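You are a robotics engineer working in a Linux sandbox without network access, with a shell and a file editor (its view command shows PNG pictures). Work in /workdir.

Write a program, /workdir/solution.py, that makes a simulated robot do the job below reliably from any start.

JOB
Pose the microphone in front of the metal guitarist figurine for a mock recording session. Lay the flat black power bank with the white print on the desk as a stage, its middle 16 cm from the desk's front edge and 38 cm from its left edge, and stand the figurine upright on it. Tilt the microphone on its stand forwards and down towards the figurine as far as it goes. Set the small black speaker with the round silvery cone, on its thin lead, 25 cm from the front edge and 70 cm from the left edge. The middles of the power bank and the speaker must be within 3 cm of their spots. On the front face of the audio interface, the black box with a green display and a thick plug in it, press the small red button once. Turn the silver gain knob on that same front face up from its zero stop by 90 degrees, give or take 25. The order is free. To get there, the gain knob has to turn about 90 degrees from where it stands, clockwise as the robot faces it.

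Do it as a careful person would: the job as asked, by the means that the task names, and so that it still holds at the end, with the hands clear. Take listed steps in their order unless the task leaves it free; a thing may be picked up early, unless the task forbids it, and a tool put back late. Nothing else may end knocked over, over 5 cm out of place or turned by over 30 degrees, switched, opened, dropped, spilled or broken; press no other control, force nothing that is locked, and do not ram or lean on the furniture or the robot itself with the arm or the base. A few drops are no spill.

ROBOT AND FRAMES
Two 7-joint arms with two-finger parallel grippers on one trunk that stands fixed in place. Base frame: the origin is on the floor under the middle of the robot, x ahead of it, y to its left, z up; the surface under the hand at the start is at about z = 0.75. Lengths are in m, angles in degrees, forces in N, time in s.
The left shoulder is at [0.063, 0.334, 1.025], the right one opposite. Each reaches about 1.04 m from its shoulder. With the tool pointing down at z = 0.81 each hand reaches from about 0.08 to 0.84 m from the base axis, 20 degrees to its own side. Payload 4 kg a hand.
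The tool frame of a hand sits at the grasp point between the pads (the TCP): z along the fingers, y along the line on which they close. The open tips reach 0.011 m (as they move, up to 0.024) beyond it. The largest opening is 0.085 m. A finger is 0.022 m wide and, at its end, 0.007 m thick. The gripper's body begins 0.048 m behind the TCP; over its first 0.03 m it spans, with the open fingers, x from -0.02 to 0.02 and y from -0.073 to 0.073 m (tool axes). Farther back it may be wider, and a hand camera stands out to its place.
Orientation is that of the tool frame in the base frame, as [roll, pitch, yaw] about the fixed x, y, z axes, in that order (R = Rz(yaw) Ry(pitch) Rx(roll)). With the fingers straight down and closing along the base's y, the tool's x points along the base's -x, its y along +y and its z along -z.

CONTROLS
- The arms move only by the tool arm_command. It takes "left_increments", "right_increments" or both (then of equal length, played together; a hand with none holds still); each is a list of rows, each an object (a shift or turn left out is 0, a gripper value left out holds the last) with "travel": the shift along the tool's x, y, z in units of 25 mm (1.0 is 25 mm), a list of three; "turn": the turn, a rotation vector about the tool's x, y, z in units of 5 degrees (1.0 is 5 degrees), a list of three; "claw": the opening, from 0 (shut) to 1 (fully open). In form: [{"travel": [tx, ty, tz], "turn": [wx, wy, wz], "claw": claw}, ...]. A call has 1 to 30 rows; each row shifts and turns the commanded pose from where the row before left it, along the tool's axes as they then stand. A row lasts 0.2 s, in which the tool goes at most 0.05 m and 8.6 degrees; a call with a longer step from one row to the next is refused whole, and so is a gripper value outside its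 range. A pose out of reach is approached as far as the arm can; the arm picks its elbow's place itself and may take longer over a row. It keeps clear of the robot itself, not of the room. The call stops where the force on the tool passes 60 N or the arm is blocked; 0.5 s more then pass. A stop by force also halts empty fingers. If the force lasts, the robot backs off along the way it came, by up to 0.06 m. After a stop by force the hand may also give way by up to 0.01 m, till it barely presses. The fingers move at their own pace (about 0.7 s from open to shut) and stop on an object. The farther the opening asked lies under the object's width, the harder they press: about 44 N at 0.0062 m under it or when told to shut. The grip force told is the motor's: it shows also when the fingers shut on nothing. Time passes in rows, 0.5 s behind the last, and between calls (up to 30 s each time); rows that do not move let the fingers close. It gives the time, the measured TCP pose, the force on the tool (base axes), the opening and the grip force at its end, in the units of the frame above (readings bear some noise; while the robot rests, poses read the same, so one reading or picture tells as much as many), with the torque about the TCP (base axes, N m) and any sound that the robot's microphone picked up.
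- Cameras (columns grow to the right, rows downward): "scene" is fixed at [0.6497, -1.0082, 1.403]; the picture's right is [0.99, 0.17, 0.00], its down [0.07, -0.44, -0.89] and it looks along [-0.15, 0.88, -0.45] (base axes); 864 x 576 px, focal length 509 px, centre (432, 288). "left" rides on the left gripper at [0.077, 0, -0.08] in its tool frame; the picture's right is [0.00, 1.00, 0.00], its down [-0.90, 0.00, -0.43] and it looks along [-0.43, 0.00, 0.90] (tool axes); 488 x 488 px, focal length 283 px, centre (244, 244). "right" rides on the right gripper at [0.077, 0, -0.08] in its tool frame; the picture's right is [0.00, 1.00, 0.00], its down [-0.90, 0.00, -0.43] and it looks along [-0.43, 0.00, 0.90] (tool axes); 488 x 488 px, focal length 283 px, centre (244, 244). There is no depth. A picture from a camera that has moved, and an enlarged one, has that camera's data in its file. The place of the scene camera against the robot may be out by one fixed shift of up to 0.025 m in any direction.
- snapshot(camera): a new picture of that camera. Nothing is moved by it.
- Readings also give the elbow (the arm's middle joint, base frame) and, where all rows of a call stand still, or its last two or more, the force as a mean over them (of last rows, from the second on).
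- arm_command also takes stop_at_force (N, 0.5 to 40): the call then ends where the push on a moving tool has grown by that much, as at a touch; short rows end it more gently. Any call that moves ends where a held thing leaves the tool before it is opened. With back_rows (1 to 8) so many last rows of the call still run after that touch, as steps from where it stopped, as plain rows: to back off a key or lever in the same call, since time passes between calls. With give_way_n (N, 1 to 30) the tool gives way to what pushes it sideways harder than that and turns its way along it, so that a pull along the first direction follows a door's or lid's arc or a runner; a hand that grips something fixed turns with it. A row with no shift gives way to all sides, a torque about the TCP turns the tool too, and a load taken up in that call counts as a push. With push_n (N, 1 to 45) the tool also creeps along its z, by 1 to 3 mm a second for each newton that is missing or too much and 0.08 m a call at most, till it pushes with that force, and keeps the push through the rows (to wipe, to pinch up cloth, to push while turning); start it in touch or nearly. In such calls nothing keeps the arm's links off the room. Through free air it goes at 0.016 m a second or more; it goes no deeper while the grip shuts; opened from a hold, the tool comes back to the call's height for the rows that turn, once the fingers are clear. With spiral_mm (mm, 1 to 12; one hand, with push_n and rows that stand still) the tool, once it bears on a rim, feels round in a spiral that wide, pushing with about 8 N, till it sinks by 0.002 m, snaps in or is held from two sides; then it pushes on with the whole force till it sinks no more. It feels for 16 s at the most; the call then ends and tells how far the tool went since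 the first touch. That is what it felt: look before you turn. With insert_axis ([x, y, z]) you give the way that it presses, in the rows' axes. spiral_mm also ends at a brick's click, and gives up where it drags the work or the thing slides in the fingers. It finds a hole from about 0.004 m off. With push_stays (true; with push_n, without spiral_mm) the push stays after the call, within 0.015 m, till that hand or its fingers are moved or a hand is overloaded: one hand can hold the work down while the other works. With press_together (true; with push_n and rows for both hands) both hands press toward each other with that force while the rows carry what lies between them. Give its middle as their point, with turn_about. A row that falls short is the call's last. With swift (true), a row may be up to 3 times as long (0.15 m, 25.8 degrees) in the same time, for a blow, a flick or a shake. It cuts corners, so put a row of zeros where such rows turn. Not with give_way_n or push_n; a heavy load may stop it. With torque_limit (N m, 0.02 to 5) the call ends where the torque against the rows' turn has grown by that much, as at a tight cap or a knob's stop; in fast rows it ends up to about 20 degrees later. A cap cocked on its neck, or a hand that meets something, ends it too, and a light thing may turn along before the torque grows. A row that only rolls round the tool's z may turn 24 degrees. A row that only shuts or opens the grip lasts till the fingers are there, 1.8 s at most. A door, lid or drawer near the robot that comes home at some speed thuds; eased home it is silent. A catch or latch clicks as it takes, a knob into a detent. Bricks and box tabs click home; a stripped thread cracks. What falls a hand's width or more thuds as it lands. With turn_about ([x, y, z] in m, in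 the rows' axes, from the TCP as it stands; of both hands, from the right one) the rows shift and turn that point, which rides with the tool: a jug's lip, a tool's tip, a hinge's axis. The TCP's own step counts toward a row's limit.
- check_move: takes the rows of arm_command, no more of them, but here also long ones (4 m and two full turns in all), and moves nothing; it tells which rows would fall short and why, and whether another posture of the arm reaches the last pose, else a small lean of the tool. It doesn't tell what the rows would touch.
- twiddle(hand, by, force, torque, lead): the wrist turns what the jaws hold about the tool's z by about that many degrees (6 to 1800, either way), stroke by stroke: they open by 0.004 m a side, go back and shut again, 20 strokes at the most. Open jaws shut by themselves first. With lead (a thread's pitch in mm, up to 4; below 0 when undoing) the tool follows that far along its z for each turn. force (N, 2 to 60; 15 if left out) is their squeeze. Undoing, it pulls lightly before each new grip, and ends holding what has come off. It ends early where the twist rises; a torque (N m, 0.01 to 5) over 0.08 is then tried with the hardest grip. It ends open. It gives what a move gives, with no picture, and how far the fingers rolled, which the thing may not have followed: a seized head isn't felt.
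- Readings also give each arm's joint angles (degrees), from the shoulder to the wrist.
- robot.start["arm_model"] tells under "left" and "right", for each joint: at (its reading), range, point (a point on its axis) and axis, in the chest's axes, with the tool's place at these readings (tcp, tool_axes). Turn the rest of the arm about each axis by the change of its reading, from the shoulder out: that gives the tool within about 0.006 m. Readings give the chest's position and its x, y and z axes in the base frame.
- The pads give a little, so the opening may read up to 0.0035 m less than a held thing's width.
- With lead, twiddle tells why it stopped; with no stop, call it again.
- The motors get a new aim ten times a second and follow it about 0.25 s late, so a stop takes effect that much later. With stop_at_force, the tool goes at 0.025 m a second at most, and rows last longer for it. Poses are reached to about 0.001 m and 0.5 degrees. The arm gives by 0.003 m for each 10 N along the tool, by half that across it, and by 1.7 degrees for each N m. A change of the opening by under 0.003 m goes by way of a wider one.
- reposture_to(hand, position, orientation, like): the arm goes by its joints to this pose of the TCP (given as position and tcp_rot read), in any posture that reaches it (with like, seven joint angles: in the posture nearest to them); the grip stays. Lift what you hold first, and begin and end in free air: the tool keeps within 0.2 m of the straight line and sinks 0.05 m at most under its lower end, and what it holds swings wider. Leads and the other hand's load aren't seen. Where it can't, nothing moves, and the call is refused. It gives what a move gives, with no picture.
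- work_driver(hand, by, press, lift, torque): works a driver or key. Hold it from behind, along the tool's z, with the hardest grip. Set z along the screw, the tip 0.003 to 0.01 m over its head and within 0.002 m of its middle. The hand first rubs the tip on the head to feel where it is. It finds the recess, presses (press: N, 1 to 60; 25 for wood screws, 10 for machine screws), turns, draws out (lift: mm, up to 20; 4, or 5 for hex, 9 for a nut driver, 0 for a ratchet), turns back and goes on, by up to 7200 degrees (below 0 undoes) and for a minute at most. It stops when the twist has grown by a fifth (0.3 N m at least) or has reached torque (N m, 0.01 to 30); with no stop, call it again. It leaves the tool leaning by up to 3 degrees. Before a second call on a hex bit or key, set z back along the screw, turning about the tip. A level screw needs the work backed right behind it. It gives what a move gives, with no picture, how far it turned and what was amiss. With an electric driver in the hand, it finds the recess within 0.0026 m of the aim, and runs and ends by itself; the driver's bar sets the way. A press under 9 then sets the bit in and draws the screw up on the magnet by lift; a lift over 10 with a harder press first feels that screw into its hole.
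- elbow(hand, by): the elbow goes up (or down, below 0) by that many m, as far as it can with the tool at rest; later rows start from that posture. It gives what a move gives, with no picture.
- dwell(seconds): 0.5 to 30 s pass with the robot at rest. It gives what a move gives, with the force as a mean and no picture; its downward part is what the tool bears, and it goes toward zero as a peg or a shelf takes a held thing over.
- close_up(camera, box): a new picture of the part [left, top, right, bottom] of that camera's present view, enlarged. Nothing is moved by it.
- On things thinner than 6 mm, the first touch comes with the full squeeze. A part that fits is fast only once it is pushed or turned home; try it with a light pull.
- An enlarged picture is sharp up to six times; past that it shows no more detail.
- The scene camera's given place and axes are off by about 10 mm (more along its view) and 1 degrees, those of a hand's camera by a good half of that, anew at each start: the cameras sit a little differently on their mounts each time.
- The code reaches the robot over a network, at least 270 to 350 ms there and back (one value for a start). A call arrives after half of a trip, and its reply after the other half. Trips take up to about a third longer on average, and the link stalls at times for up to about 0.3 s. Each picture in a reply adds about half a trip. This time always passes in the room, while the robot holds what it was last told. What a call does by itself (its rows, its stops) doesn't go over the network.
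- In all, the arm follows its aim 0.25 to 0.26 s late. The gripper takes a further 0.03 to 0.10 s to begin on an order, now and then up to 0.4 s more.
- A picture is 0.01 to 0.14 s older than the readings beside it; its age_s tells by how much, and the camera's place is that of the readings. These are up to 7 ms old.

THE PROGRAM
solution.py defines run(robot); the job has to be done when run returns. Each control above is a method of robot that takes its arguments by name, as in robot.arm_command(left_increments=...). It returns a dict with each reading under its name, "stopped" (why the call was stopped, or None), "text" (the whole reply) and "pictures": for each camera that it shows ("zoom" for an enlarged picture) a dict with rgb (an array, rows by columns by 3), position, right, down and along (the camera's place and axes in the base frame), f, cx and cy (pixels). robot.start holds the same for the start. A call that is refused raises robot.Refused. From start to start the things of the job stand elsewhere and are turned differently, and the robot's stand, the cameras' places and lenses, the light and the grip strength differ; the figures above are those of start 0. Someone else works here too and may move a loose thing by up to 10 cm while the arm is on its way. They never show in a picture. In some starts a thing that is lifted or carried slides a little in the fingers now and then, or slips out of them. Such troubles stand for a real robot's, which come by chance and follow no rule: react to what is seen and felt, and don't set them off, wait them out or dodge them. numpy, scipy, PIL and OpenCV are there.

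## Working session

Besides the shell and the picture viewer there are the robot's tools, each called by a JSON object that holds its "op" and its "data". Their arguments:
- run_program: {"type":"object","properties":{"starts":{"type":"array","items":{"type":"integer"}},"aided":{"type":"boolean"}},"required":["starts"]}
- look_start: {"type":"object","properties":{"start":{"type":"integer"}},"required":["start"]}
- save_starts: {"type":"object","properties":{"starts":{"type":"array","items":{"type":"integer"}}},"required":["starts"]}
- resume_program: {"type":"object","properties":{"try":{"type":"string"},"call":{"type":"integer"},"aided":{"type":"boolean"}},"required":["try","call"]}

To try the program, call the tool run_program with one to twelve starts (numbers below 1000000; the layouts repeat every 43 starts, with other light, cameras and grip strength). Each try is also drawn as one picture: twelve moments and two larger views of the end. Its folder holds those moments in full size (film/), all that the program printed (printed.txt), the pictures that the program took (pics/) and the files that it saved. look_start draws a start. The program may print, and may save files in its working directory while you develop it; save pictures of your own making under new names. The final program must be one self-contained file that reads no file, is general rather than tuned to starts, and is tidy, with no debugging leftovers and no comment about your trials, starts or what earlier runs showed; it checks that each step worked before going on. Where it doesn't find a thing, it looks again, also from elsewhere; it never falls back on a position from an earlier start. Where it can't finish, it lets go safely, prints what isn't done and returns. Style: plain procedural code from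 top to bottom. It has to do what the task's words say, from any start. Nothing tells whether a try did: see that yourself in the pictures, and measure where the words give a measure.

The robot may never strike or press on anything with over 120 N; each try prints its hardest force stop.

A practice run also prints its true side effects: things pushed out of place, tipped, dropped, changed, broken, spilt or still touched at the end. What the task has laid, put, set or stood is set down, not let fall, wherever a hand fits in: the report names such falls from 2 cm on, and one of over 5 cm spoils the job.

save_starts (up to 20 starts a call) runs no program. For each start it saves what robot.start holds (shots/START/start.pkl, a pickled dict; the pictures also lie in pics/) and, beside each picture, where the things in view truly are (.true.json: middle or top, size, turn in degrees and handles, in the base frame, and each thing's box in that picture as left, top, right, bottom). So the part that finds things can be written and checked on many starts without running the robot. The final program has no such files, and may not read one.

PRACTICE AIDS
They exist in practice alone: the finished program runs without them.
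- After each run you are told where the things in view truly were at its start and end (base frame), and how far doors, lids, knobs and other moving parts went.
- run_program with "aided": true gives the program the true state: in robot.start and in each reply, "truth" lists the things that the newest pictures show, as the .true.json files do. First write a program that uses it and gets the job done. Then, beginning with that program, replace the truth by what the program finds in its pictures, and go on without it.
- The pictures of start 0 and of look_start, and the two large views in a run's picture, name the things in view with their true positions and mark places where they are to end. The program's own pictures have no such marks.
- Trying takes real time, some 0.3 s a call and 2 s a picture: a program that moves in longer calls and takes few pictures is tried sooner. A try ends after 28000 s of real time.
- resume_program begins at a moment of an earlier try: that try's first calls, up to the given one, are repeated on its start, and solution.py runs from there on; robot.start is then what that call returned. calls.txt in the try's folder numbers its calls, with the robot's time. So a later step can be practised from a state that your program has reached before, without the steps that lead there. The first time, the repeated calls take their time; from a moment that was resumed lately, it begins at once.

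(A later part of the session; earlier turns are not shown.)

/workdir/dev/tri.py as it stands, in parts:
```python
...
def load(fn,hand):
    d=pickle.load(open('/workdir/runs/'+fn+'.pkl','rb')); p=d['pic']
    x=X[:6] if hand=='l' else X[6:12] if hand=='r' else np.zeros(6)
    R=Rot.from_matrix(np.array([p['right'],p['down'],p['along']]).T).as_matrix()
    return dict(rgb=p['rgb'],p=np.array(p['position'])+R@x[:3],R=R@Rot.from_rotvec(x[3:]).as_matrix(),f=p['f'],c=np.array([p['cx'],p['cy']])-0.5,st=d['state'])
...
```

```bash
cd /workdir; ls; ls dev runs runs/008_start1; cat dev/aided.py
```

```text
dev
pics
runs
shots
solution.py
start0
dev:
aided.py
cal0.py
e1.py
e2.py
e3.py
e4.py
e5.py
lib.py
mont.py
tri.py
x0.npy

runs:
002_start0
003_start0
004_start0
005_start0
006_start0
007_start4
008_start0
008_start1
008_start11
008_start15
008_start18
008_start2
008_start3
008_start5
008_start6
008_start7
008_start8
008_start9

runs/008_start1:
00_startleft.pkl
00_startright.pkl
01_survey.pkl
02_survey.pkl
03_survey.pkl
04_survey.pkl
05_survey.pkl
06_survey.pkl
07_phigh.pkl
08_phover.pkl
09_pat.pkl
10_pheld.pkl
11_pdone.pkl
12_phigh.pkl
13_phover.pkl
14_pat.pkl
15_pheld.pkl
16_pdone.pkl
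17_ghigh.pkl
18_ghover.pkl
19_gat.pkl
20_gheld.pkl
21_gdone.pkl
22_ghigh.pkl
23_ghover.pkl
24_gat.pkl
25_gheld.pkl
26_gdone.pkl
27_shigh.pkl
28_shover.pkl
29_sat.pkl
30_sheld.pkl
31_sdone.pkl
32_pfar.pkl
33_pfarz.pkl
34_pmid.pkl
35_pnear.pkl
36_pnear.pkl
37_pknob.pkl
38_pnear.pkl
39_mic.pkl
40_mic.pkl
41_mic.pkl
42_micdone.pkl
43_micdone.pkl
44_final.pkl
45_final.pkl
46_final.pkl
47_final.pkl
calls.txt
film
film.png
pics
printed.txt
solution.py
import numpy as np, cv2, pickle
from scipy.spatial.transform import Rotation

DESK_Z = 0.75
UP = np.array([0., 0, 1])
now, aim = {}, {}
count = [0]
def turn(axis, deg):
    axis = np.asarray(axis, float)
    return Rotation.from_rotvec(axis / np.linalg.norm(axis) * deg, degrees=True).as_matrix()
def tool(heading=0, lean=0, roll=0):
    return turn(UP, heading) @ turn([0, 1, 0], -lean) @ turn(UP, roll) @ np.diag([1., -1, -1])
def measured(hand):
    return np.array(now[hand + '_position']), Rotation.from_euler('xyz', now[hand + '_tcp_rot'], degrees=True).as_matrix()
def T(name):
    return [t for t in now['truth'] if t['name'] == name][0]
def brief():
    out = []
    for t in now['truth']:
        if t['name'] in ('power bank', 'guitarist figurine', 'small speaker'): out.append(f"{t['name'][0]}{t['centre']} {t['yaw']} {t['tilt']}")
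        if t['name'] in ('microphone', 'gain knob', 'phantom power button'): out.append(f"{t['name'][:2]} {t['now']}")
    return ' '.join(out)
def follow(robot, hand, poses, step=0.04, spin=8.0, **kw):
    rows, marks = [], []
    p, R = aim[hand]
    for p1, R1 in poses:
        w = Rotation.from_matrix(R.T @ R1).as_rotvec(degrees=True)
        n = int(max(1, np.ceil(np.linalg.norm(p1 - p) / step), np.ceil(np.linalg.norm(w) / spin)))
        d = (p1 - p) / n
        for i in range(n):
            rows.append({'travel': (R.T @ d / 0.025).tolist(), 'turn': (w / n / 5).tolist()})
            R = R @ Rotation.from_rotvec(w / n, degrees=True).as_matrix()
        p = p1
    for i in range(0, len(rows), 30):
        now.update(robot.arm_command(**{hand + '_increments': rows[i:i + 30]}, **kw))
        if now['stopped']: break
    q, Q = measured(hand)
    F = np.linalg.norm(now[hand + '_contact_force'])
    print(f"{now['clock']:.1f} {hand[0]}", q.round(4), ((q - p) * 1000).round(1), 'F', now[hand + '_contact_force'], 'w', now[hand + '_width'], 'q', np.round(now[hand + '_joint angles']).astype(int), brief(), now['stopped'] or '', [l for l in now['text'].split('\n') if not l.startswith(('left', 'right', 'chest', 'clock', 'stopped'))] or '')
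    short = np.linalg.norm(q - p) > 0.006 + 0.001 * F
    aim[hand] = (q, Q) if now['stopped'] or short else (p, R)
    return not (now['stopped'] or short)
def move(robot, hand, p, R=None, **kw):
    return follow(robot, hand, [(np.array(p, float), aim[hand][1] if R is None else R)], **kw)
def claw(robot, hand, w):
    now.update(robot.arm_command(**{hand + '_increments': [{'claw': w / 0.085}]}))
    print(f"{now['clock']:.1f} claw", w, now[hand + '_width'], now[hand + '_grip_force'], now[hand + '_contact_force'], brief(), now['stopped'] or '')
    return now[hand + '_width']
def look(robot, hand, name, box=None):
    now.update(robot.snapshot(camera=hand) if box is None else robot.close_up(camera=hand, box=box))
    pic = now['pictures'][hand if box is None else 'zoom']
    count[0] += 1
    pickle.dump(dict(pic=pic, hand=hand, state={k: v for k, v in now.items() if k != 'pictures'}), open('%02d_%s.pkl' % (count[0], name), 'wb'))
def wrap(a, period=360): return (a + period / 2) % period - period / 2
HOME = {'left': np.array([0.36, 0.35, 1.17]), 'right': np.array([0.36, -0.42, 1.17])}
def where(name):
    t = T(name); c = np.array(t['centre']); yaw = t['yaw']
    if name == 'guitarist figurine':
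        c = c + turn(UP, yaw - 5) @ [-0.0093, 0.0008, 0]; yaw += 24.4
    if name == 'power bank': yaw += 90
    return np.array([c[0], c[1], t['foot_top_z'][0]]), yaw
def carry(robot, hand, name, goal, goal_yaw, height, width, opening, hover):
    for attempt in range(4):
        p, yaw = where(name)
        if T(name)['tilt'] > 20: return
        swing = 0 if goal_yaw is None else wrap(goal_yaw - yaw, 360 if 'fig' in name else 180)
        roll = wrap(yaw + swing / 2, 180) - swing / 2
        here = aim[hand][0]
        follow(robot, hand, [(np.r_[here[:2], max(here[2], 1.0)], aim[hand][1]), (np.r_[(here[:2] + p[:2]) / 2, 1.02], tool()), (np.r_[p[:2], 1.0], tool(0, 0, roll))])
        look(robot, hand, name[0] + 'high')
        if np.linalg.norm(where(name)[0] - p) > 0.004: print('MOVED high'); continue
        claw(robot, hand, opening)
        move(robot, hand, p + UP * (height + hover), step=0.025)
        look(robot, hand, name[0] + 'hover')
        if np.linalg.norm(where(name)[0] - p) > 0.004: print('MOVED hover'); continue
        move(robot, hand, p + UP * height, step=0.005, stop_at_force=6)
        look(robot, hand, name[0] + 'at')
        if np.linalg.norm(where(name)[0] - p) > 0.004: print('MOVED at'); continue
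        claw(robot, hand, 0)
        ok = move(robot, hand, np.r_[p[:2], goal[2] + height + 0.02], step=0.01)
        ok = ok and follow(robot, hand, [(np.r_[p[:2] + (goal - p)[:2] * k / 4, goal[2] + height + 0.02], tool(0, 0, roll + swing * k / 4)) for k in (1, 2, 3, 4)], step=0.02, spin=7)
        look(robot, hand, name[0] + 'held')
        if ok:
            move(robot, hand, goal + UP * (height - 0.005), step=0.002, stop_at_force=4)
        claw(robot, hand, opening)
        move(robot, hand, aim[hand][0] + UP * (hover + 0.02), step=0.02)
        look(robot, hand, name[0] + 'done')
        if ok: break
    move(robot, hand, np.r_[aim[hand][0][:2], 1.05])
    claw(robot, hand, 0.085)
def run(robot):
    now.update(robot.start)
    for h in HOME:
        aim[h] = measured(h)
        pickle.dump(dict(pic=robot.start['pictures'][h], hand=h, state={k: v for k, v in now.items() if k != 'pictures'}), open('00_start%s.pkl' % h, 'wb'))
    top = T('desk front strip')['top']; front, left = top[0] - 0.145, top[1] + 0.87
    for h, s in (('left', 1), ('right', -1)):
        move(robot, h, [0.38, s * 0.3, 1.17], tool(0, 0, -s * 90))
        look(robot, h, 'survey')
    for h, s in (('left', 1), ('right', -1)):
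        move(robot, h, [0.36, s * 0.09, 1.15], tool(0, 25, 0))
        look(robot, h, 'survey')
        move(robot, h, HOME[h], tool(0, 25, 0))
        look(robot, h, 'survey')
    stage = np.array([front + 0.16, left - 0.38, DESK_Z])
    carry(robot, 'left', 'power bank', stage, 90, 0.021, 0.066, 0.085, 0.05)
    b, yaw = where('power bank')
    carry(robot, 'left', 'guitarist figurine', b + UP * 0.02, 90 + wrap(yaw - 90, 180), 0.166, 0.028, 0.07, 0.05)
    move(robot, 'left', HOME['left'], tool(0, 25))
    carry(robot, 'right', 'small speaker', np.array([front + 0.25, left - 0.70, DESK_Z]), None, 0.027, 0.031, 0.055, 0.05)
    # panel
    move(robot, 'right', [0.52, -0.18, 1.05], tool(0, 40))
    look(robot, 'right', 'pfar')
    look(robot, 'right', 'pfarz', box=[104, 0, 384, 280])
    k = np.array(T('gain knob')['centre']); a = turn(UP, 9.2)[:, 0]; b = k + [0.008, -0.021, 0]
    move(robot, 'right', k - a * 0.13 + UP * 0.10, tool(0, 50))
    look(robot, 'right', 'pmid', box=[124, 60, 364, 300])
    R = tool(9.2, 47)
    edge = R @ [0.0095, 0, 0.023]
    claw(robot, 'right', 0.024)
    move(robot, 'right', k - edge - a * 0.04 + UP * 0.01, R)
    look(robot, 'right', 'pnear', box=[84, 50, 404, 370])
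    def at(deg, back=0):
        Q = turn(a, deg)
        return k + Q @ (UP * 0.002 - edge) + a * (0.001 - back), Q @ R
    move(robot, 'right', *at(-5, 0.015))
    move(robot, 'right', *at(-5), step=0.003, stop_at_force=4)
    for i in range(3):
        claw(robot, 'right', 0.012)
        follow(robot, 'right', [at(d) for d in range(0, 26, 5)])
        claw(robot, 'right', 0.022)
        follow(robot, 'right', [at(d) for d in range(20, -6, -5)])
    move(robot, 'right', k - edge - a * 0.04 + UP * 0.01, R, step=0.01)
    look(robot, 'right', 'pnear', box=[84, 50, 404, 370])
    look(robot, 'right', 'pknob', box=[184, 150, 304, 270])
    claw(robot, 'right', 0)
    move(robot, 'right', b - edge - a * 0.010, R, step=0.01)
    move(robot, 'right', b - edge + a * 0.002, R, step=0.0007, stop_at_force=3)
    move(robot, 'right', k - edge - a * 0.04 + UP * 0.01 + [0.003, -0.02, 0], R, step=0.01)
    look(robot, 'right', 'pnear', box=[84, 50, 404, 370])
    move(robot, 'right', k - a * 0.2 + UP * 0.25, tool(0, 35))
    claw(robot, 'right', 0.085)
    move(robot, 'right', HOME['right'], tool(0, 25))
    # microphone
    for y, hd in ((0.33, -20), (0.05, 15)):
        move(robot, 'left', [0.56, y, 1.27], tool(hd, 55))
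        look(robot, 'left', 'mic')
    pv = np.array(T('microphone')['pivot']); arm = np.array([-0.0408, -0.0125, 0.1164]); ax = np.array([0.3, -0.954, 0])
    def tcp(deg):
        R = tool(17.5, 45 + deg * 0.3, 90)
        return pv + turn(ax, deg) @ arm + R[:, 2] * 0.010 - np.sign(R[2, 1]) * R[:, 1] * 0.019, R
    p, R = tcp(-8)
    move(robot, 'left', p - R[:, 2] * 0.09, R)
    look(robot, 'left', 'mic')
    move(robot, 'left', p, R, step=0.02)
    follow(robot, 'left', [tcp(d) for d in range(-6, 21, 2)])
    follow(robot, 'left', [tcp(d) for d in range(22, 45, 2)])
    for d in range(46, 66, 2):
        move(robot, 'left', *tcp(d))
        if np.linalg.norm(now['left_contact_force']) > 33: break
    p, R = tcp(37)
    follow(robot, 'left', [(p, R), (p - R[:, 2] * 0.09, R)], step=0.015)
    look(robot, 'left', 'micdone')
    move(robot, 'left', [0.52, 0.33, 1.25], tool(-20, 50))
    look(robot, 'left', 'micdone')
    for h, s in (('left', 1), ('right', -1)):
        move(robot, h, [0.36, s * 0.09, 1.15], tool(0, 25, 0))
        look(robot, h, 'final')
        move(robot, h, HOME[h], tool(0, 25, 0))
        look(robot, h, 'final')
```

```bash
cd /workdir; cat dev/tri.py dev/cal0.py dev/mont.py; grep -n -i "MOVED\|slip\|left the\|leaves\|thud" runs/008_start*/printed.txt | cut -c1-260 | head -40
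```

```text
import pickle, numpy as np, cv2, json
from scipy.spatial.transform import Rotation as Rot
np.set_printoptions(suppress=True,linewidth=200,precision=4)
X=np.load('/workdir/dev/x0.npy')
def load(fn,hand):
    d=pickle.load(open('/workdir/runs/'+fn+'.pkl','rb')); p=d['pic']
    x=X[:6] if hand=='l' else X[6:12] if hand=='r' else np.zeros(6)
    R=Rot.from_matrix(np.array([p['right'],p['down'],p['along']]).T).as_matrix()
    return dict(rgb=p['rgb'],p=np.array(p['position'])+R@x[:3],R=R@Rot.from_rotvec(x[3:]).as_matrix(),f=p['f'],c=np.array([p['cx'],p['cy']])-0.5,st=d['state'])
def ray(v,uv):
    d=v['R']@np.r_[(np.array(uv)-v['c'])/v['f'],1]; return d/np.linalg.norm(d)
def proj(v,P):
    q=(np.array(P)-v['p'])@v['R']; return q[...,:2]/q[...,2:]*v['f']+v['c']
def tri(obs):
    A=np.zeros((3,3));b=np.zeros(3)
    for v,uv in obs:
        d=ray(v,uv); M=np.eye(3)-np.outer(d,d); A+=M;b+=M@v['p']
    P=np.linalg.solve(A,b); return P,[np.linalg.norm(proj(v,P)-uv).round(1).item() for v,uv in obs]
def onz(v,uv,z):
    d=ray(v,uv); return v['p']+d*(z-v['p'][2])/d[2]
import pickle, numpy as np, cv2, itertools, time, sys
from scipy.spatial.transform import Rotation as Rot
from scipy.optimize import least_squares
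D='runs/003_start0/'
def load(n):
    d=pickle.load(open(D+n+'.pkl','rb')); p=d['pic']
    return dict(rgb=p['rgb'],p=np.array(p['position']),R=Rot.from_matrix(np.array([p['right'],p['down'],p['along']]).T).as_matrix(),f=p['f'],c=np.array([p['cx'],p['cy']])-0.5,hand=n[0],st=d['state'],n=n,raw=p)
V=[load(n) for n in ['left%d'%i for i in range(5)]+['right%d'%i for i in range(7)]]
print({k:v for k,v in V[1]['raw'].items() if k!='rgb'})
print({k:v for k,v in load('right6z')['raw'].items() if k!='rgb'})
for v in V:
    h='left' if v['hand']=='l' else 'right'
    Rt=Rot.from_euler('xyz',v['st'][h+'_tcp_rot'],degrees=True).as_matrix()
    print(v['n'],(Rt.T@(v['p']-v['st'][h+'_position'])).round(4),Rot.from_matrix(Rt.T@v['R']).as_euler('xyz',degrees=True).round(2))
sift=cv2.SIFT_create(contrastThreshold=0.02,enable_precise_upscale=True)
mask=np.full((488,488),255,np.uint8)
cv2.fillPoly(mask,[np.array([[0,370],[100,290],[165,290],[165,370],[130,460],[358,460],[320,370],[320,290],[385,290],[488,370],[488,488],[0,488]])],0)
t=time.time()
for v in V:
    k,d=sift.detectAndCompute(cv2.cvtColor(v['rgb'],cv2.COLOR_RGB2GRAY),mask)
    v['kp']=np.array([x.pt for x in k]); v['d']=d
    v['ray']=np.c_[(v['kp']-v['c'])/v['f'],np.ones(len(k))]
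def cam(v,x):
    x=x[:6] if v['hand']=='l' else x[6:12]
    return v['p']+v['R']@x[:3], v['R']@Rot.from_rotvec(x[3:]).as_matrix()
def und(r,v,x):
    if len(x)==12: return r
    k=x[12:14] if v['hand']=='l' else x[14:16]
    r=r.copy(); r[:,:2]*=(1+k[0]+k[1]*(r[:,:2]**2).sum(1))[:,None]; return r
def epi(a,b,ra,rb,x):
    pa,Ra=cam(a,x); pb,Rb=cam(b,x)
    A=und(ra,a,x)@Ra.T; B=und(rb,b,x)@Rb.T; t=pb-pa
    nA=np.cross(t,A); nB=np.cross(t,B)
    return 283*(nA*B).sum(1)/np.sqrt(((nA@Rb)[:,:2]**2).sum(1)+((nB@Ra)[:,:2]**2).sum(1))
P=[]
bf=cv2.BFMatcher()
for a,b in itertools.combinations(V,2):
    m=[(x.queryIdx,x.trainIdx) for x,y in bf.knnMatch(a['d'],b['d'],k=2) if x.distance<0.75*y.distance]
    if not m: continue
    m=np.array(m); ra,rb=a['ray'][m[:,0]],b['ray'][m[:,1]]
    ok=abs(epi(a,b,ra,rb,np.zeros(12)))<15
    if ok.sum()>8: P.append((a,b,ra[ok],rb[ok]))
print(time.time()-t)
def solve(P,n=12):
    x=np.zeros(n)
    for sc in (3,1,0.4):
        r=least_squares(lambda x:np.concatenate([epi(*p,x) for p in P]+[x/0.02*0.3]),x,loss='cauchy',f_scale=sc,x_scale=0.01); x=r.x
    sd=np.sqrt(np.diag(np.linalg.inv(r.jac.T@r.jac)))*0.3
    print((x*1000).round(2)); print('   sd',(sd*1000).round(2), np.median(abs(r.fun)))
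    return x
np.set_printoptions(suppress=True,linewidth=200)
x=solve(P); solve(P,16)
for p in P:
    e=epi(*p,x); print(p[0]['n'],p[1]['n'],len(e),(abs(e)<1).sum(),np.median(e).round(2),np.median(abs(e)).round(2))
solve([p for p in P if p[0]['n'][-1] in '0123' and p[1]['n'][-1] in '0123'])
solve([p for p in P if p[0]['hand']==p[1]['hand']])
np.save('dev/x0.npy',x)
am=pickle.load(open('shots/0/start.pkl','rb'))['arm_model']
def fk(m,q):
    R=np.eye(3); t=np.zeros(3)
    for a,p,at,qq in zip(m['axis'],m['point'],m['at'],q):
        a=np.array(a)/np.linalg.norm(a); r=Rot.from_rotvec(a*np.radians(qq-at)).as_matrix()
        t=t+R@(np.array(p)-r@p); R=R@r
    return R@m['tcp']+t+[0,0,1.0248], R@np.array(m['tool_axes']).T
for v in V:
    h='left' if v['hand']=='l' else 'right'
    Rt=Rot.from_euler('xyz',v['st'][h+'_tcp_rot'],degrees=True).as_matrix()
    p,R=fk(am[h],v['st'][h+'_joint angles'])
    Rn=Rot.from_euler('xyz',[-25.5,0,90],degrees=True).as_matrix()
    print(v['n'],((v['p']-v['st'][h+'_position']-Rt@[0.077,0,-0.08])*1000).round(1), ((p-v['st'][h+'_position'])*1000).round(1), v['st'][h+'_tcp_rot'], Rot.from_matrix(v['R']@(Rt@Rn).T).as_rotvec(degrees=True).round(2),Rot.from_matrix(v['R']@(R@Rn).T).as_rotvec(degrees=True).round(2))
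import sys
from PIL import Image
out, cols = sys.argv[1], int(sys.argv[2])
ims=[Image.open(f).convert('RGB') for f in sys.argv[3:]]
w=max(i.width for i in ims); h=max(i.height for i in ims)
W=Image.new('RGB',(w*cols,h*((len(ims)+cols-1)//cols)))
for k,i in enumerate(ims): W.paste(i,(w*(k%cols),h*(k//cols)))
W.save('/workdir/pics/'+out)
runs/008_start1/printed.txt:13:38.8 l [0.4161 0.0948 0.7939] [ -3.9 -95.2   2.9] F [-0.1, -0.1, 0.8] w 0.0 q [ 22  38 -16 109  17  36  -1] p[0.415, 0.068, 0.76] -118.0 0 g[0.452, -0.163, 0.839] -147.0 0 mi -20.0 ga 0.0 s[0.622, -0.339, 0.758] 106.0 0 stopped i
runs/008_start1/printed.txt:34:87.6 l [ 0.4507 -0.0681  0.9563] [  30.7 -257.1    0.3] F [0.2, -0.3, 0.3] w 0.0002 q [ 35  39 -21  69  14  74 -74] p[0.42, 0.189, 0.76] 180.0 0 g[0.447, -0.135, 0.839] -163.0 1 mi -20.0 ga 0.0 s[0.622, -0.339, 0.758] 106.0 0 sto
runs/008_start6/printed.txt:13:43.0 l [0.418  0.1903 0.7941] [-2.   0.3  3.1] F [0.3, 0.0, 0.7] w 0.0001 q [ -1  38 -31 117  34  34  36] p[0.441, 0.157, 0.76] -166.0 0 g[0.43, -0.147, 0.839] -124.0 0 mi -20.0 ph -0.0 ga 0.0 s[0.68, -0.197, 0.758] 145.0 0 stopp
runs/008_start7/printed.txt:25:68.3 l [ 0.3723 -0.082   0.9553] [   3.3 -321.    -0.7] F [0.4, 0.0, 0.4] w 0.0 q [ 26  41 -49  78  31  75  11] p[0.369, 0.239, 0.76] 180.0 0 g[0.371, -0.089, 0.839] -115.0 0 mi -20.0 ga 0.0 s[0.573, -0.274, 0.758] -73.0 0 stoppe
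```

```bash
cd /workdir; sed -n 7,42p runs/008_start1/printed.txt | cut -c1-420; echo; sed -n 7,16p runs/008_start6/printed.txt | cut -c1-420;  echo; sed -n 19,28p runs/008_start7/printed.txt | cut -c1-420
```

```text
24.6 l [ 0.4107 -0.0104  0.9996] [-0.3  1.6 -0.4] F [-0.3, 0.5, -0.5] w 0.0851 q [ 41  27  -4  80   2  73 -45] p[0.411, -0.012, 0.76] -90.0 0 g[0.452, -0.163, 0.839] -147.0 0 mi -20.0 ga 0.0 s[0.622, -0.339, 0.758] 106.0 0  
26.7 claw 0.085 0.0851 0.1 [0.4, -0.1, 0.7] p[0.411, -0.012, 0.76] -90.0 0 g[0.452, -0.163, 0.839] -147.0 0 mi -20.0 ga 0.0 s[0.622, -0.339, 0.758] 106.0 0 
29.1 l [ 0.4103 -0.0126  0.8209] [-0.7 -0.6 -0.1] F [-0.2, 0.0, 1.0] w 0.0851 q [ 42  39  -3  95   3  46 -46] p[0.411, -0.012, 0.76] -90.0 0 g[0.452, -0.163, 0.839] -147.0 0 mi -20.0 ga 0.0 s[0.622, -0.339, 0.758] 106.0 0  
32.3 l [ 0.4107 -0.0119  0.7709] [-0.3  0.1 -0.1] F [0.5, 0.0, 0.0] w 0.0851 q [ 42  44  -3  97   3  39 -46] p[0.411, -0.012, 0.76] -90.0 0 g[0.452, -0.163, 0.839] -147.0 0 mi -20.0 ga 0.0 s[0.622, -0.339, 0.758] 106.0 0  
34.6 claw 0 0.0662 41.2 [-0.8, 0.5, -0.1] p[0.411, -0.012, 0.76] -90.0 0 g[0.452, -0.163, 0.839] -147.0 0 mi -20.0 ga 0.0 s[0.622, -0.339, 0.758] 106.0 0 
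36.0 l [ 0.4102 -0.0138  0.7923] [-0.8 -1.8  1.3] F [-0.4, -0.3, -2.5] w 0.0662 q [ 42  42  -3  96   3  42 -46] p[0.41, -0.014, 0.781] -90.0 0 g[0.452, -0.163, 0.839] -147.0 0 mi -20.0 ga 0.0 s[0.622, -0.339, 0.758] 106.0 0  
38.8 l [0.4161 0.0948 0.7939] [ -3.9 -95.2   2.9] F [-0.1, -0.1, 0.8] w 0.0 q [ 22  38 -16 109  17  36  -1] p[0.415, 0.068, 0.76] -118.0 0 g[0.452, -0.163, 0.839] -147.0 0 mi -20.0 ga 0.0 s[0.622, -0.339, 0.758] 106.0 0 stopped in row 10 (left hand): the held thing left the tool; the commanded pose is now the measured one 
40.8 claw 0.085 0.0849 0.0 [-0.5, 0.3, -0.1] p[0.415, 0.068, 0.76] -118.0 0 g[0.452, -0.163, 0.839] -147.0 0 mi -20.0 ga 0.0 s[0.622, -0.339, 0.758] 106.0 0 
42.4 l [0.4151 0.0935 0.8643] [-1.  -1.3  0.4] F [0.0, 1.3, 0.8] w 0.0849 q [ 20  30 -20 105  14  46   2] p[0.415, 0.068, 0.76] -118.0 0 g[0.452, -0.163, 0.839] -147.0 0 mi -20.0 ga 0.0 s[0.622, -0.339, 0.758] 106.0 0  
46.6 l [0.4153 0.0682 1.0002] [0.3 0.2 0.2] F [-0.5, 0.4, 1.6] w 0.0849 q [ 23  22 -18  89   7  70 -15] p[0.415, 0.068, 0.76] -118.0 0 g[0.452, -0.163, 0.839] -147.0 0 mi -20.0 ga 0.0 s[0.622, -0.339, 0.758] 106.0 0  
48.0 claw 0.085 0.0849 0.0 [-0.4, -0.1, 0.2] p[0.415, 0.068, 0.76] -118.0 0 g[0.452, -0.163, 0.839] -147.0 0 mi -20.0 ga 0.0 s[0.622, -0.339, 0.758] 106.0 0 
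50.4 l [0.4172 0.0673 0.8211] [ 2.2 -0.7  0.1] F [-0.3, -0.2, -0.6] w 0.0849 q [ 26  36 -14 104  13  41 -20] p[0.415, 0.068, 0.76] -118.0 0 g[0.452, -0.163, 0.839] -147.0 0 mi -20.0 ga 0.0 s[0.622, -0.339, 0.758] 106.0 0  
53.6 l [0.4148 0.0674 0.7708] [-0.2 -0.6 -0.2] F [0.0, -0.2, -0.2] w 0.0849 q [ 28  41 -12 107  14  34 -22] p[0.415, 0.068, 0.76] -118.0 0 g[0.452, -0.163, 0.839] -147.0 0 mi -20.0 ga 0.0 s[0.622, -0.339, 0.758] 106.0 0  
56.0 claw 0 0.0659 41.4 [-0.2, 0.5, 2.2] p[0.415, 0.068, 0.76] -118.0 0 g[0.452, -0.163, 0.839] -147.0 0 mi -20.0 ga 0.0 s[0.622, -0.339, 0.758] 106.0 0 
57.3 l [0.4153 0.0681 0.7906] [ 0.3  0.1 -0.4] F [-0.4, 0.6, -1.6] w 0.0659 q [ 28  39 -13 106  14  36 -21] p[0.415, 0.068, 0.779] -118.0 0 g[0.452, -0.163, 0.839] -147.0 0 mi -20.0 ga 0.0 s[0.622, -0.339, 0.758] 106.0 0  
60.5 l [0.4191 0.1899 0.7914] [-0.9 -0.1  0.4] F [0.2, -0.5, -1.7] w 0.0659 q [ -1  38 -31 116  34  35  36] p[0.419, 0.19, 0.78] -180.0 0 g[0.452, -0.163, 0.839] -147.0 0 mi -20.0 ga 0.0 s[0.622, -0.339, 0.758] 106.0 0  
64.3 l [0.4199 0.189  0.7715] [-0.1 -1.   5.5] F [-0.1, 0.2, -1.3] w 0.0659 q [  1  40 -29 117  37  32  34] p[0.42, 0.189, 0.76] 180.0 0 g[0.452, -0.163, 0.839] -147.0 0 mi -20.0 ga 0.0 s[0.622, -0.339, 0.758] 106.0 0 stopped in row 13 (left hand): the force on the tool changed by as much as was asked; the commanded pose now lies on the row's line, as far along as the tool got 
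65.5 claw 0.085 0.0854 0.0 [0.0, -0.6, 0.2] p[0.42, 0.189, 0.76] 180.0 0 g[0.452, -0.163, 0.839] -147.0 0 mi -20.0 ga 0.0 s[0.622, -0.339, 0.758] 106.0 0 
67.1 l [0.4211 0.189  0.8422] [1.2 0.  0.7] F [-0.9, -0.3, 0.3] w 0.0854 q [ -5  33 -37 114  29  43  41] p[0.42, 0.189, 0.76] 180.0 0 g[0.452, -0.163, 0.839] -147.0 0 mi -20.0 ga 0.0 s[0.622, -0.339, 0.758] 106.0 0  
69.5 l [0.4192 0.1889 1.0488] [-0.7 -0.1 -1.2] F [-0.3, -1.0, 1.0] w 0.0854 q [-14  16 -47  92  12  76  56] p[0.42, 0.189, 0.76] 180.0 0 g[0.452, -0.163, 0.839] -147.0 0 mi -20.0 ga 0.0 s[0.622, -0.339, 0.758] 106.0 0  
70.5 claw 0.085 0.0854 0.0 [-0.6, -0.2, -0.3] p[0.42, 0.189, 0.76] 180.0 0 g[0.452, -0.163, 0.839] -147.0 0 mi -20.0 ga 0.0 s[0.622, -0.339, 0.758] 106.0 0 
75.5 l [ 0.4611 -0.1592  1.0001] [0.5 0.1 0.1] F [0.4, 0.0, -0.2] w 0.0854 q [  48   50   -9   38    7   93 -111] p[0.42, 0.189, 0.76] 180.0 0 g[0.452, -0.163, 0.839] -147.0 0 mi -20.0 ga 0.0 s[0.622, -0.339, 0.758] 106.0 0  
77.1 claw 0.07 0.0704 0.1 [0.4, -0.4, -0.4] p[0.42, 0.189, 0.76] 180.0 0 g[0.452, -0.163, 0.839] -147.0 0 mi -20.0 ga 0.0 s[0.622, -0.339, 0.758] 106.0 0 
78.2 l [ 0.4619 -0.1588  0.9674] [1.3 0.5 1.4] F [-0.3, 0.0, 1.0] w 0.0704 q [  47   50   -9   44    7   87 -111] p[0.42, 0.189, 0.76] 180.0 0 g[0.452, -0.163, 0.839] -147.0 0 mi -20.0 ga 0.0 s[0.622, -0.339, 0.758] 106.0 0  
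81.5 l [ 0.4625 -0.1574  0.915 ] [ 1.9  1.9 -1. ] F [-0.1, 0.3, 0.2] w 0.0704 q [  46   51  -10   51    8   78 -112] p[0.42, 0.189, 0.76] 180.0 0 g[0.452, -0.163, 0.839] -147.0 0 mi -20.0 ga 0.0 s[0.622, -0.339, 0.758] 106.0 0  
83.5 claw 0 0.0275 41.7 [-1.1, 0.7, 0.2] p[0.42, 0.189, 0.76] 180.0 0 g[0.452, -0.163, 0.839] -147.0 0 mi -20.0 ga 0.0 s[0.622, -0.339, 0.758] 106.0 0 
85.3 l [ 0.4612 -0.158   0.9562] [0.6 1.3 0.2] F [0.6, 0.0, -3.0] w 0.0275 q [  47   50  -10   46    8   85 -112] p[0.42, 0.189, 0.76] 180.0 0 g[0.451, -0.164, 0.879] -147.0 0 mi -20.0 ga 0.0 s[0.622, -0.339, 0.758] 106.0 0  
87.6 l [ 0.4507 -0.0681  0.9563] [  30.7 -257.1    0.3] F [0.2, -0.3, 0.3] w 0.0002 q [ 35  39 -21  69  14  74 -74] p[0.42, 0.189, 0.76] 180.0 0 g[0.447, -0.135, 0.839] -163.0 1 mi -20.0 ga 0.0 s[0.622, -0.339, 0.758] 106.0 0 stopped in row 8 (left hand): the held thing left the tool; the commanded pose is now the measured one 
89.6 claw 0.07 0.0707 0.0 [-0.3, 0.5, 0.3] p[0.42, 0.189, 0.76] 180.0 0 g[0.447, -0.135, 0.839] -163.0 0 mi -20.0 ga 0.0 s[0.622, -0.339, 0.758] 106.0 0 
91.2 l [ 0.4483 -0.0685  1.0251] [-2.4 -0.4 -1.2] F [0.1, -0.4, -0.6] w 0.0707 q [ 36  37 -21  60  12  85 -73] p[0.42, 0.189, 0.76] 180.0 0 g[0.447, -0.135, 0.839] -163.0 0 mi -20.0 ga 0.0 s[0.622, -0.339, 0.758] 106.0 0  
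94.4 l [ 0.4543 -0.1336  1.    ] [-2.   0.2  0. ] F [-0.2, -0.1, 0.2] w 0.0707 q [ 44  45 -14  48  10  88 -96] p[0.42, 0.189, 0.76] 180.0 0 g[0.447, -0.135, 0.839] -163.0 0 mi -20.0 ga 0.0 s[0.622, -0.339, 0.758] 106.0 0  
95.8 claw 0.07 0.0707 0.0 [-0.3, -0.2, -0.3] p[0.42, 0.189, 0.76] 180.0 0 g[0.447, -0.135, 0.839] -163.0 0 mi -20.0 ga 0.0 s[0.622, -0.339, 0.758] 106.0 0 
97.0 l [ 0.4551 -0.1342  0.9653] [-1.2 -0.4 -0.7] F [-0.1, -0.3, 0.3] w 0.0707 q [ 44  46 -14  53  10  82 -96] p[0.42, 0.189, 0.76] 180.0 0 g[0.447, -0.135, 0.839] -163.0 0 mi -20.0 ga 0.0 s[0.622, -0.339, 0.758] 106.0 0  
100.2 l [ 0.4554 -0.1344  0.9161] [-0.9 -0.6  0.1] F [-0.4, 0.5, -0.5] w 0.0707 q [ 43  48 -15  58  11  75 -98] p[0.42, 0.189, 0.76] 180.0 0 g[0.447, -0.135, 0.839] -163.0 0 mi -20.0 ga 0.0 s[0.622, -0.339, 0.758] 106.0 0  
102.2 claw 0 0.0278 42.0 [-0.1, 1.1, 0.5] p[0.42, 0.189, 0.76] 180.0 0 g[0.447, -0.135, 0.839] -163.0 0 mi -20.0 ga 0.0 s[0.622, -0.339, 0.758] 106.0 0 
104.0 l [ 0.4545 -0.1346  0.9563] [-1.8 -0.8  0.3] F [-0.4, -0.8, -2.8] w 0.0278 q [ 43  46 -15  54  10  80 -97] p[0.42, 0.189, 0.76] 180.0 0 g[0.446, -0.135, 0.878] -163.0 0 mi -20.0 ga 0.0 s[0.622, -0.339, 0.758] 106.0 0  

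25.8 l [ 0.4033 -0.0168  0.9991] [ 0.3 -0.8 -0.9] F [0.1, 0.2, 0.8] w 0.0852 q [ 40  27  -8  81   4  73 -48] p[0.403, -0.016, 0.76] -90.0 0 g[0.43, -0.147, 0.839] -124.0 0 mi -20.0 ph -0.0 ga 0.0 s[0.68, -0.197, 0.758] 145.0 0  
28.2 claw 0.085 0.0852 0.0 [0.3, 0.4, -0.4] p[0.403, -0.016, 0.76] -90.0 0 g[0.43, -0.147, 0.839] -124.0 0 mi -20.0 ph -0.0 ga 0.0 s[0.68, -0.197, 0.758] 145.0 0 
30.7 l [ 0.4027 -0.0155  0.8224] [-0.3  0.5  1.4] F [0.1, -0.2, -0.2] w 0.0852 q [ 41  39  -7  96   6  45 -50] p[0.403, -0.016, 0.76] -90.0 0 g[0.43, -0.147, 0.839] -124.0 0 mi -20.0 ph -0.0 ga 0.0 s[0.68, -0.197, 0.758] 145.0 0  
34.2 l [ 0.4015 -0.016   0.7715] [-1.5  0.   0.5] F [-0.4, 0.6, 0.6] w 0.0852 q [ 42  44  -6  98   6  38 -51] p[0.403, -0.016, 0.76] -90.0 0 g[0.43, -0.147, 0.839] -124.0 0 mi -20.0 ph -0.0 ga 0.0 s[0.68, -0.197, 0.758] 145.0 0  
36.7 claw 0 0.0662 27.6 [-0.1, -0.3, -1.0] p[0.403, -0.016, 0.76] -90.0 0 g[0.43, -0.147, 0.839] -124.0 0 mi -20.0 ph -0.0 ga 0.0 s[0.68, -0.197, 0.758] 145.0 0 
38.2 l [ 0.402  -0.0164  0.7917] [-1.  -0.4  0.7] F [0.4, 0.8, -1.5] w 0.0662 q [ 41  42  -6  97   6  41 -50] p[0.403, -0.016, 0.78] -90.0 0 g[0.43, -0.147, 0.839] -124.0 0 mi -20.0 ph -0.0 ga 0.0 s[0.68, -0.197, 0.758] 145.0 0  
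43.0 l [0.418  0.1903 0.7941] [-2.   0.3  3.1] F [0.3, 0.0, 0.7] w 0.0001 q [ -1  38 -31 117  34  34  36] p[0.441, 0.157, 0.76] -166.0 0 g[0.43, -0.147, 0.839] -124.0 0 mi -20.0 ph -0.0 ga 0.0 s[0.68, -0.197, 0.758] 145.0 0 stopped in row 16 (left hand): the held thing left the tool; the commanded pose is now the measured one 
45.4 claw 0.085 0.085 0.1 [-0.8, 0.1, 0.1] p[0.44, 0.158, 0.76] -165.0 0 g[0.43, -0.147, 0.839] -124.0 0 mi -20.0 ph -0.0 ga 0.0 s[0.68, -0.197, 0.758] 145.0 0 
47.1 l [0.4169 0.1902 0.8643] [-1.1 -0.1  0.2] F [-0.7, 0.6, -1.1] w 0.085 q [ -6  30 -38 113  26  45  43] p[0.44, 0.158, 0.76] -165.0 0 g[0.43, -0.147, 0.839] -124.0 0 mi -20.0 ph -0.0 ga 0.0 s[0.68, -0.197, 0.758] 145.0 0  
53.7 l [0.439  0.1584 1.0001] [-1.   0.4  0.1] F [0.2, -0.5, -0.6] w 0.085 q [ -6  22 -42  94  16  70  36] p[0.44, 0.158, 0.76] -165.0 0 g[0.43, -0.147, 0.839] -124.0 0 mi -20.0 ph -0.0 ga 0.0 s[0.68, -0.197, 0.758] 145.0 0  

56.8 l [ 0.3726 -0.0825  0.9988] [ 1.7 -0.4 -1.2] F [0.6, 0.2, -0.4] w 0.0852 q [ 27  39 -50  73  29  81  13] p[0.369, 0.239, 0.76] 180.0 0 g[0.366, -0.09, 0.839] -112.0 0 mi -20.0 ga 0.0 s[0.573, -0.274, 0.758] -73.0 0  
58.6 claw 0.07 0.0705 0.1 [-0.7, -0.3, 0.2] p[0.369, 0.239, 0.76] 180.0 0 g[0.366, -0.09, 0.839] -112.0 0 mi -20.0 ga 0.0 s[0.573, -0.274, 0.758] -73.0 0 
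59.9 l [ 0.3723 -0.0824  0.9649] [ 1.4 -0.3 -1.1] F [0.8, -0.9, -0.3] w 0.0705 q [ 27  41 -49  77  30  76  11] p[0.369, 0.239, 0.76] 180.0 0 g[0.366, -0.09, 0.839] -112.0 0 mi -20.0 ga 0.0 s[0.573, -0.274, 0.758] -73.0 0  
63.3 l [ 0.3723 -0.0826  0.9153] [ 1.4 -0.5 -0.7] F [-0.5, -0.9, 0.0] w 0.0705 q [ 27  43 -47  82  32  69   9] p[0.369, 0.239, 0.76] 180.0 0 g[0.366, -0.09, 0.839] -112.0 0 mi -20.0 ga 0.0 s[0.573, -0.274, 0.758] -73.0 0  
65.5 claw 0 0.0275 28.4 [-0.5, -0.9, 0.7] p[0.369, 0.239, 0.76] 180.0 0 g[0.367, -0.09, 0.839] -112.0 0 mi -20.0 ga 0.0 s[0.573, -0.274, 0.758] -73.0 0 
67.3 l [ 0.3721 -0.0827  0.9561] [ 1.2 -0.6  0.1] F [-0.4, -0.3, -0.3] w 0.0 q [ 26  41 -50  78  31  75  10] p[0.369, 0.239, 0.76] 180.0 0 g[0.371, -0.089, 0.839] -115.0 0 mi -20.0 ga 0.0 s[0.573, -0.274, 0.758] -73.0 0  
68.3 l [ 0.3723 -0.082   0.9553] [   3.3 -321.    -0.7] F [0.4, 0.0, 0.4] w 0.0 q [ 26  41 -49  78  31  75  11] p[0.369, 0.239, 0.76] 180.0 0 g[0.371, -0.089, 0.839] -115.0 0 mi -20.0 ga 0.0 s[0.573, -0.274, 0.758] -73.0 0 stopped in row 1 (left hand): the held thing left the tool; the commanded pose is now the measured one 
70.6 claw 0.07 0.0702 0.2 [0.4, 0.0, -0.5] p[0.369, 0.239, 0.76] 180.0 0 g[0.371, -0.089, 0.839] -115.0 0 mi -20.0 ga 0.0 s[0.573, -0.274, 0.758] -73.0 0 
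72.3 l [ 0.3713 -0.0824  1.0258] [-1.  -0.4  0.5] F [0.0, 0.1, 0.6] w 0.0702 q [ 27  38 -50  70  28  85  14] p[0.369, 0.239, 0.76] 180.0 0 g[0.371, -0.089, 0.839] -115.0 0 mi -20.0 ga 0.0 s[0.573, -0.274, 0.758] -73.0 0  
78.6 l [ 0.3766 -0.0819  0.9996] [ 0.3 -0.6 -0.4] F [-0.7, -0.5, -0.1] w 0.0702 q [  48   31   -8   74    4   76 -145] p[0.369, 0.239, 0.76] 180.0 0 g[0.371, -0.089, 0.839] -115.0 0 mi -20.0 ga 0.0 s[0.573, -0.274, 0.758] -73.0 0  
```

```bash
cd /workdir; cat > dev/pm.py <<'E'
import sys,pickle,glob
from PIL import Image
out, cols = sys.argv[1], int(sys.argv[2])
size=None
args=sys.argv[3:]
if args[0].isdigit(): size=int(args[0]); args=args[1:]
ims=[Image.fromarray(pickle.load(open(f,'rb'))['pic']['rgb']) for f in args]
if size: ims=[i.resize((size,size),Image.LANCZOS) for i in ims]
w=max(i.width for i in ims); h=max(i.height for i in ims)
W=Image.new('RGB',(w*cols,h*((len(ims)+cols-1)//cols)))
for k,i in enumerate(ims): W.paste(i,(w*(k%cols),h*(k//cols)))
W.save('/workdir/pics/'+out)
E
python dev/pm.py a.png 4 runs/008_start1/0[0-6]*.pkl
```

```text
(no output)
```

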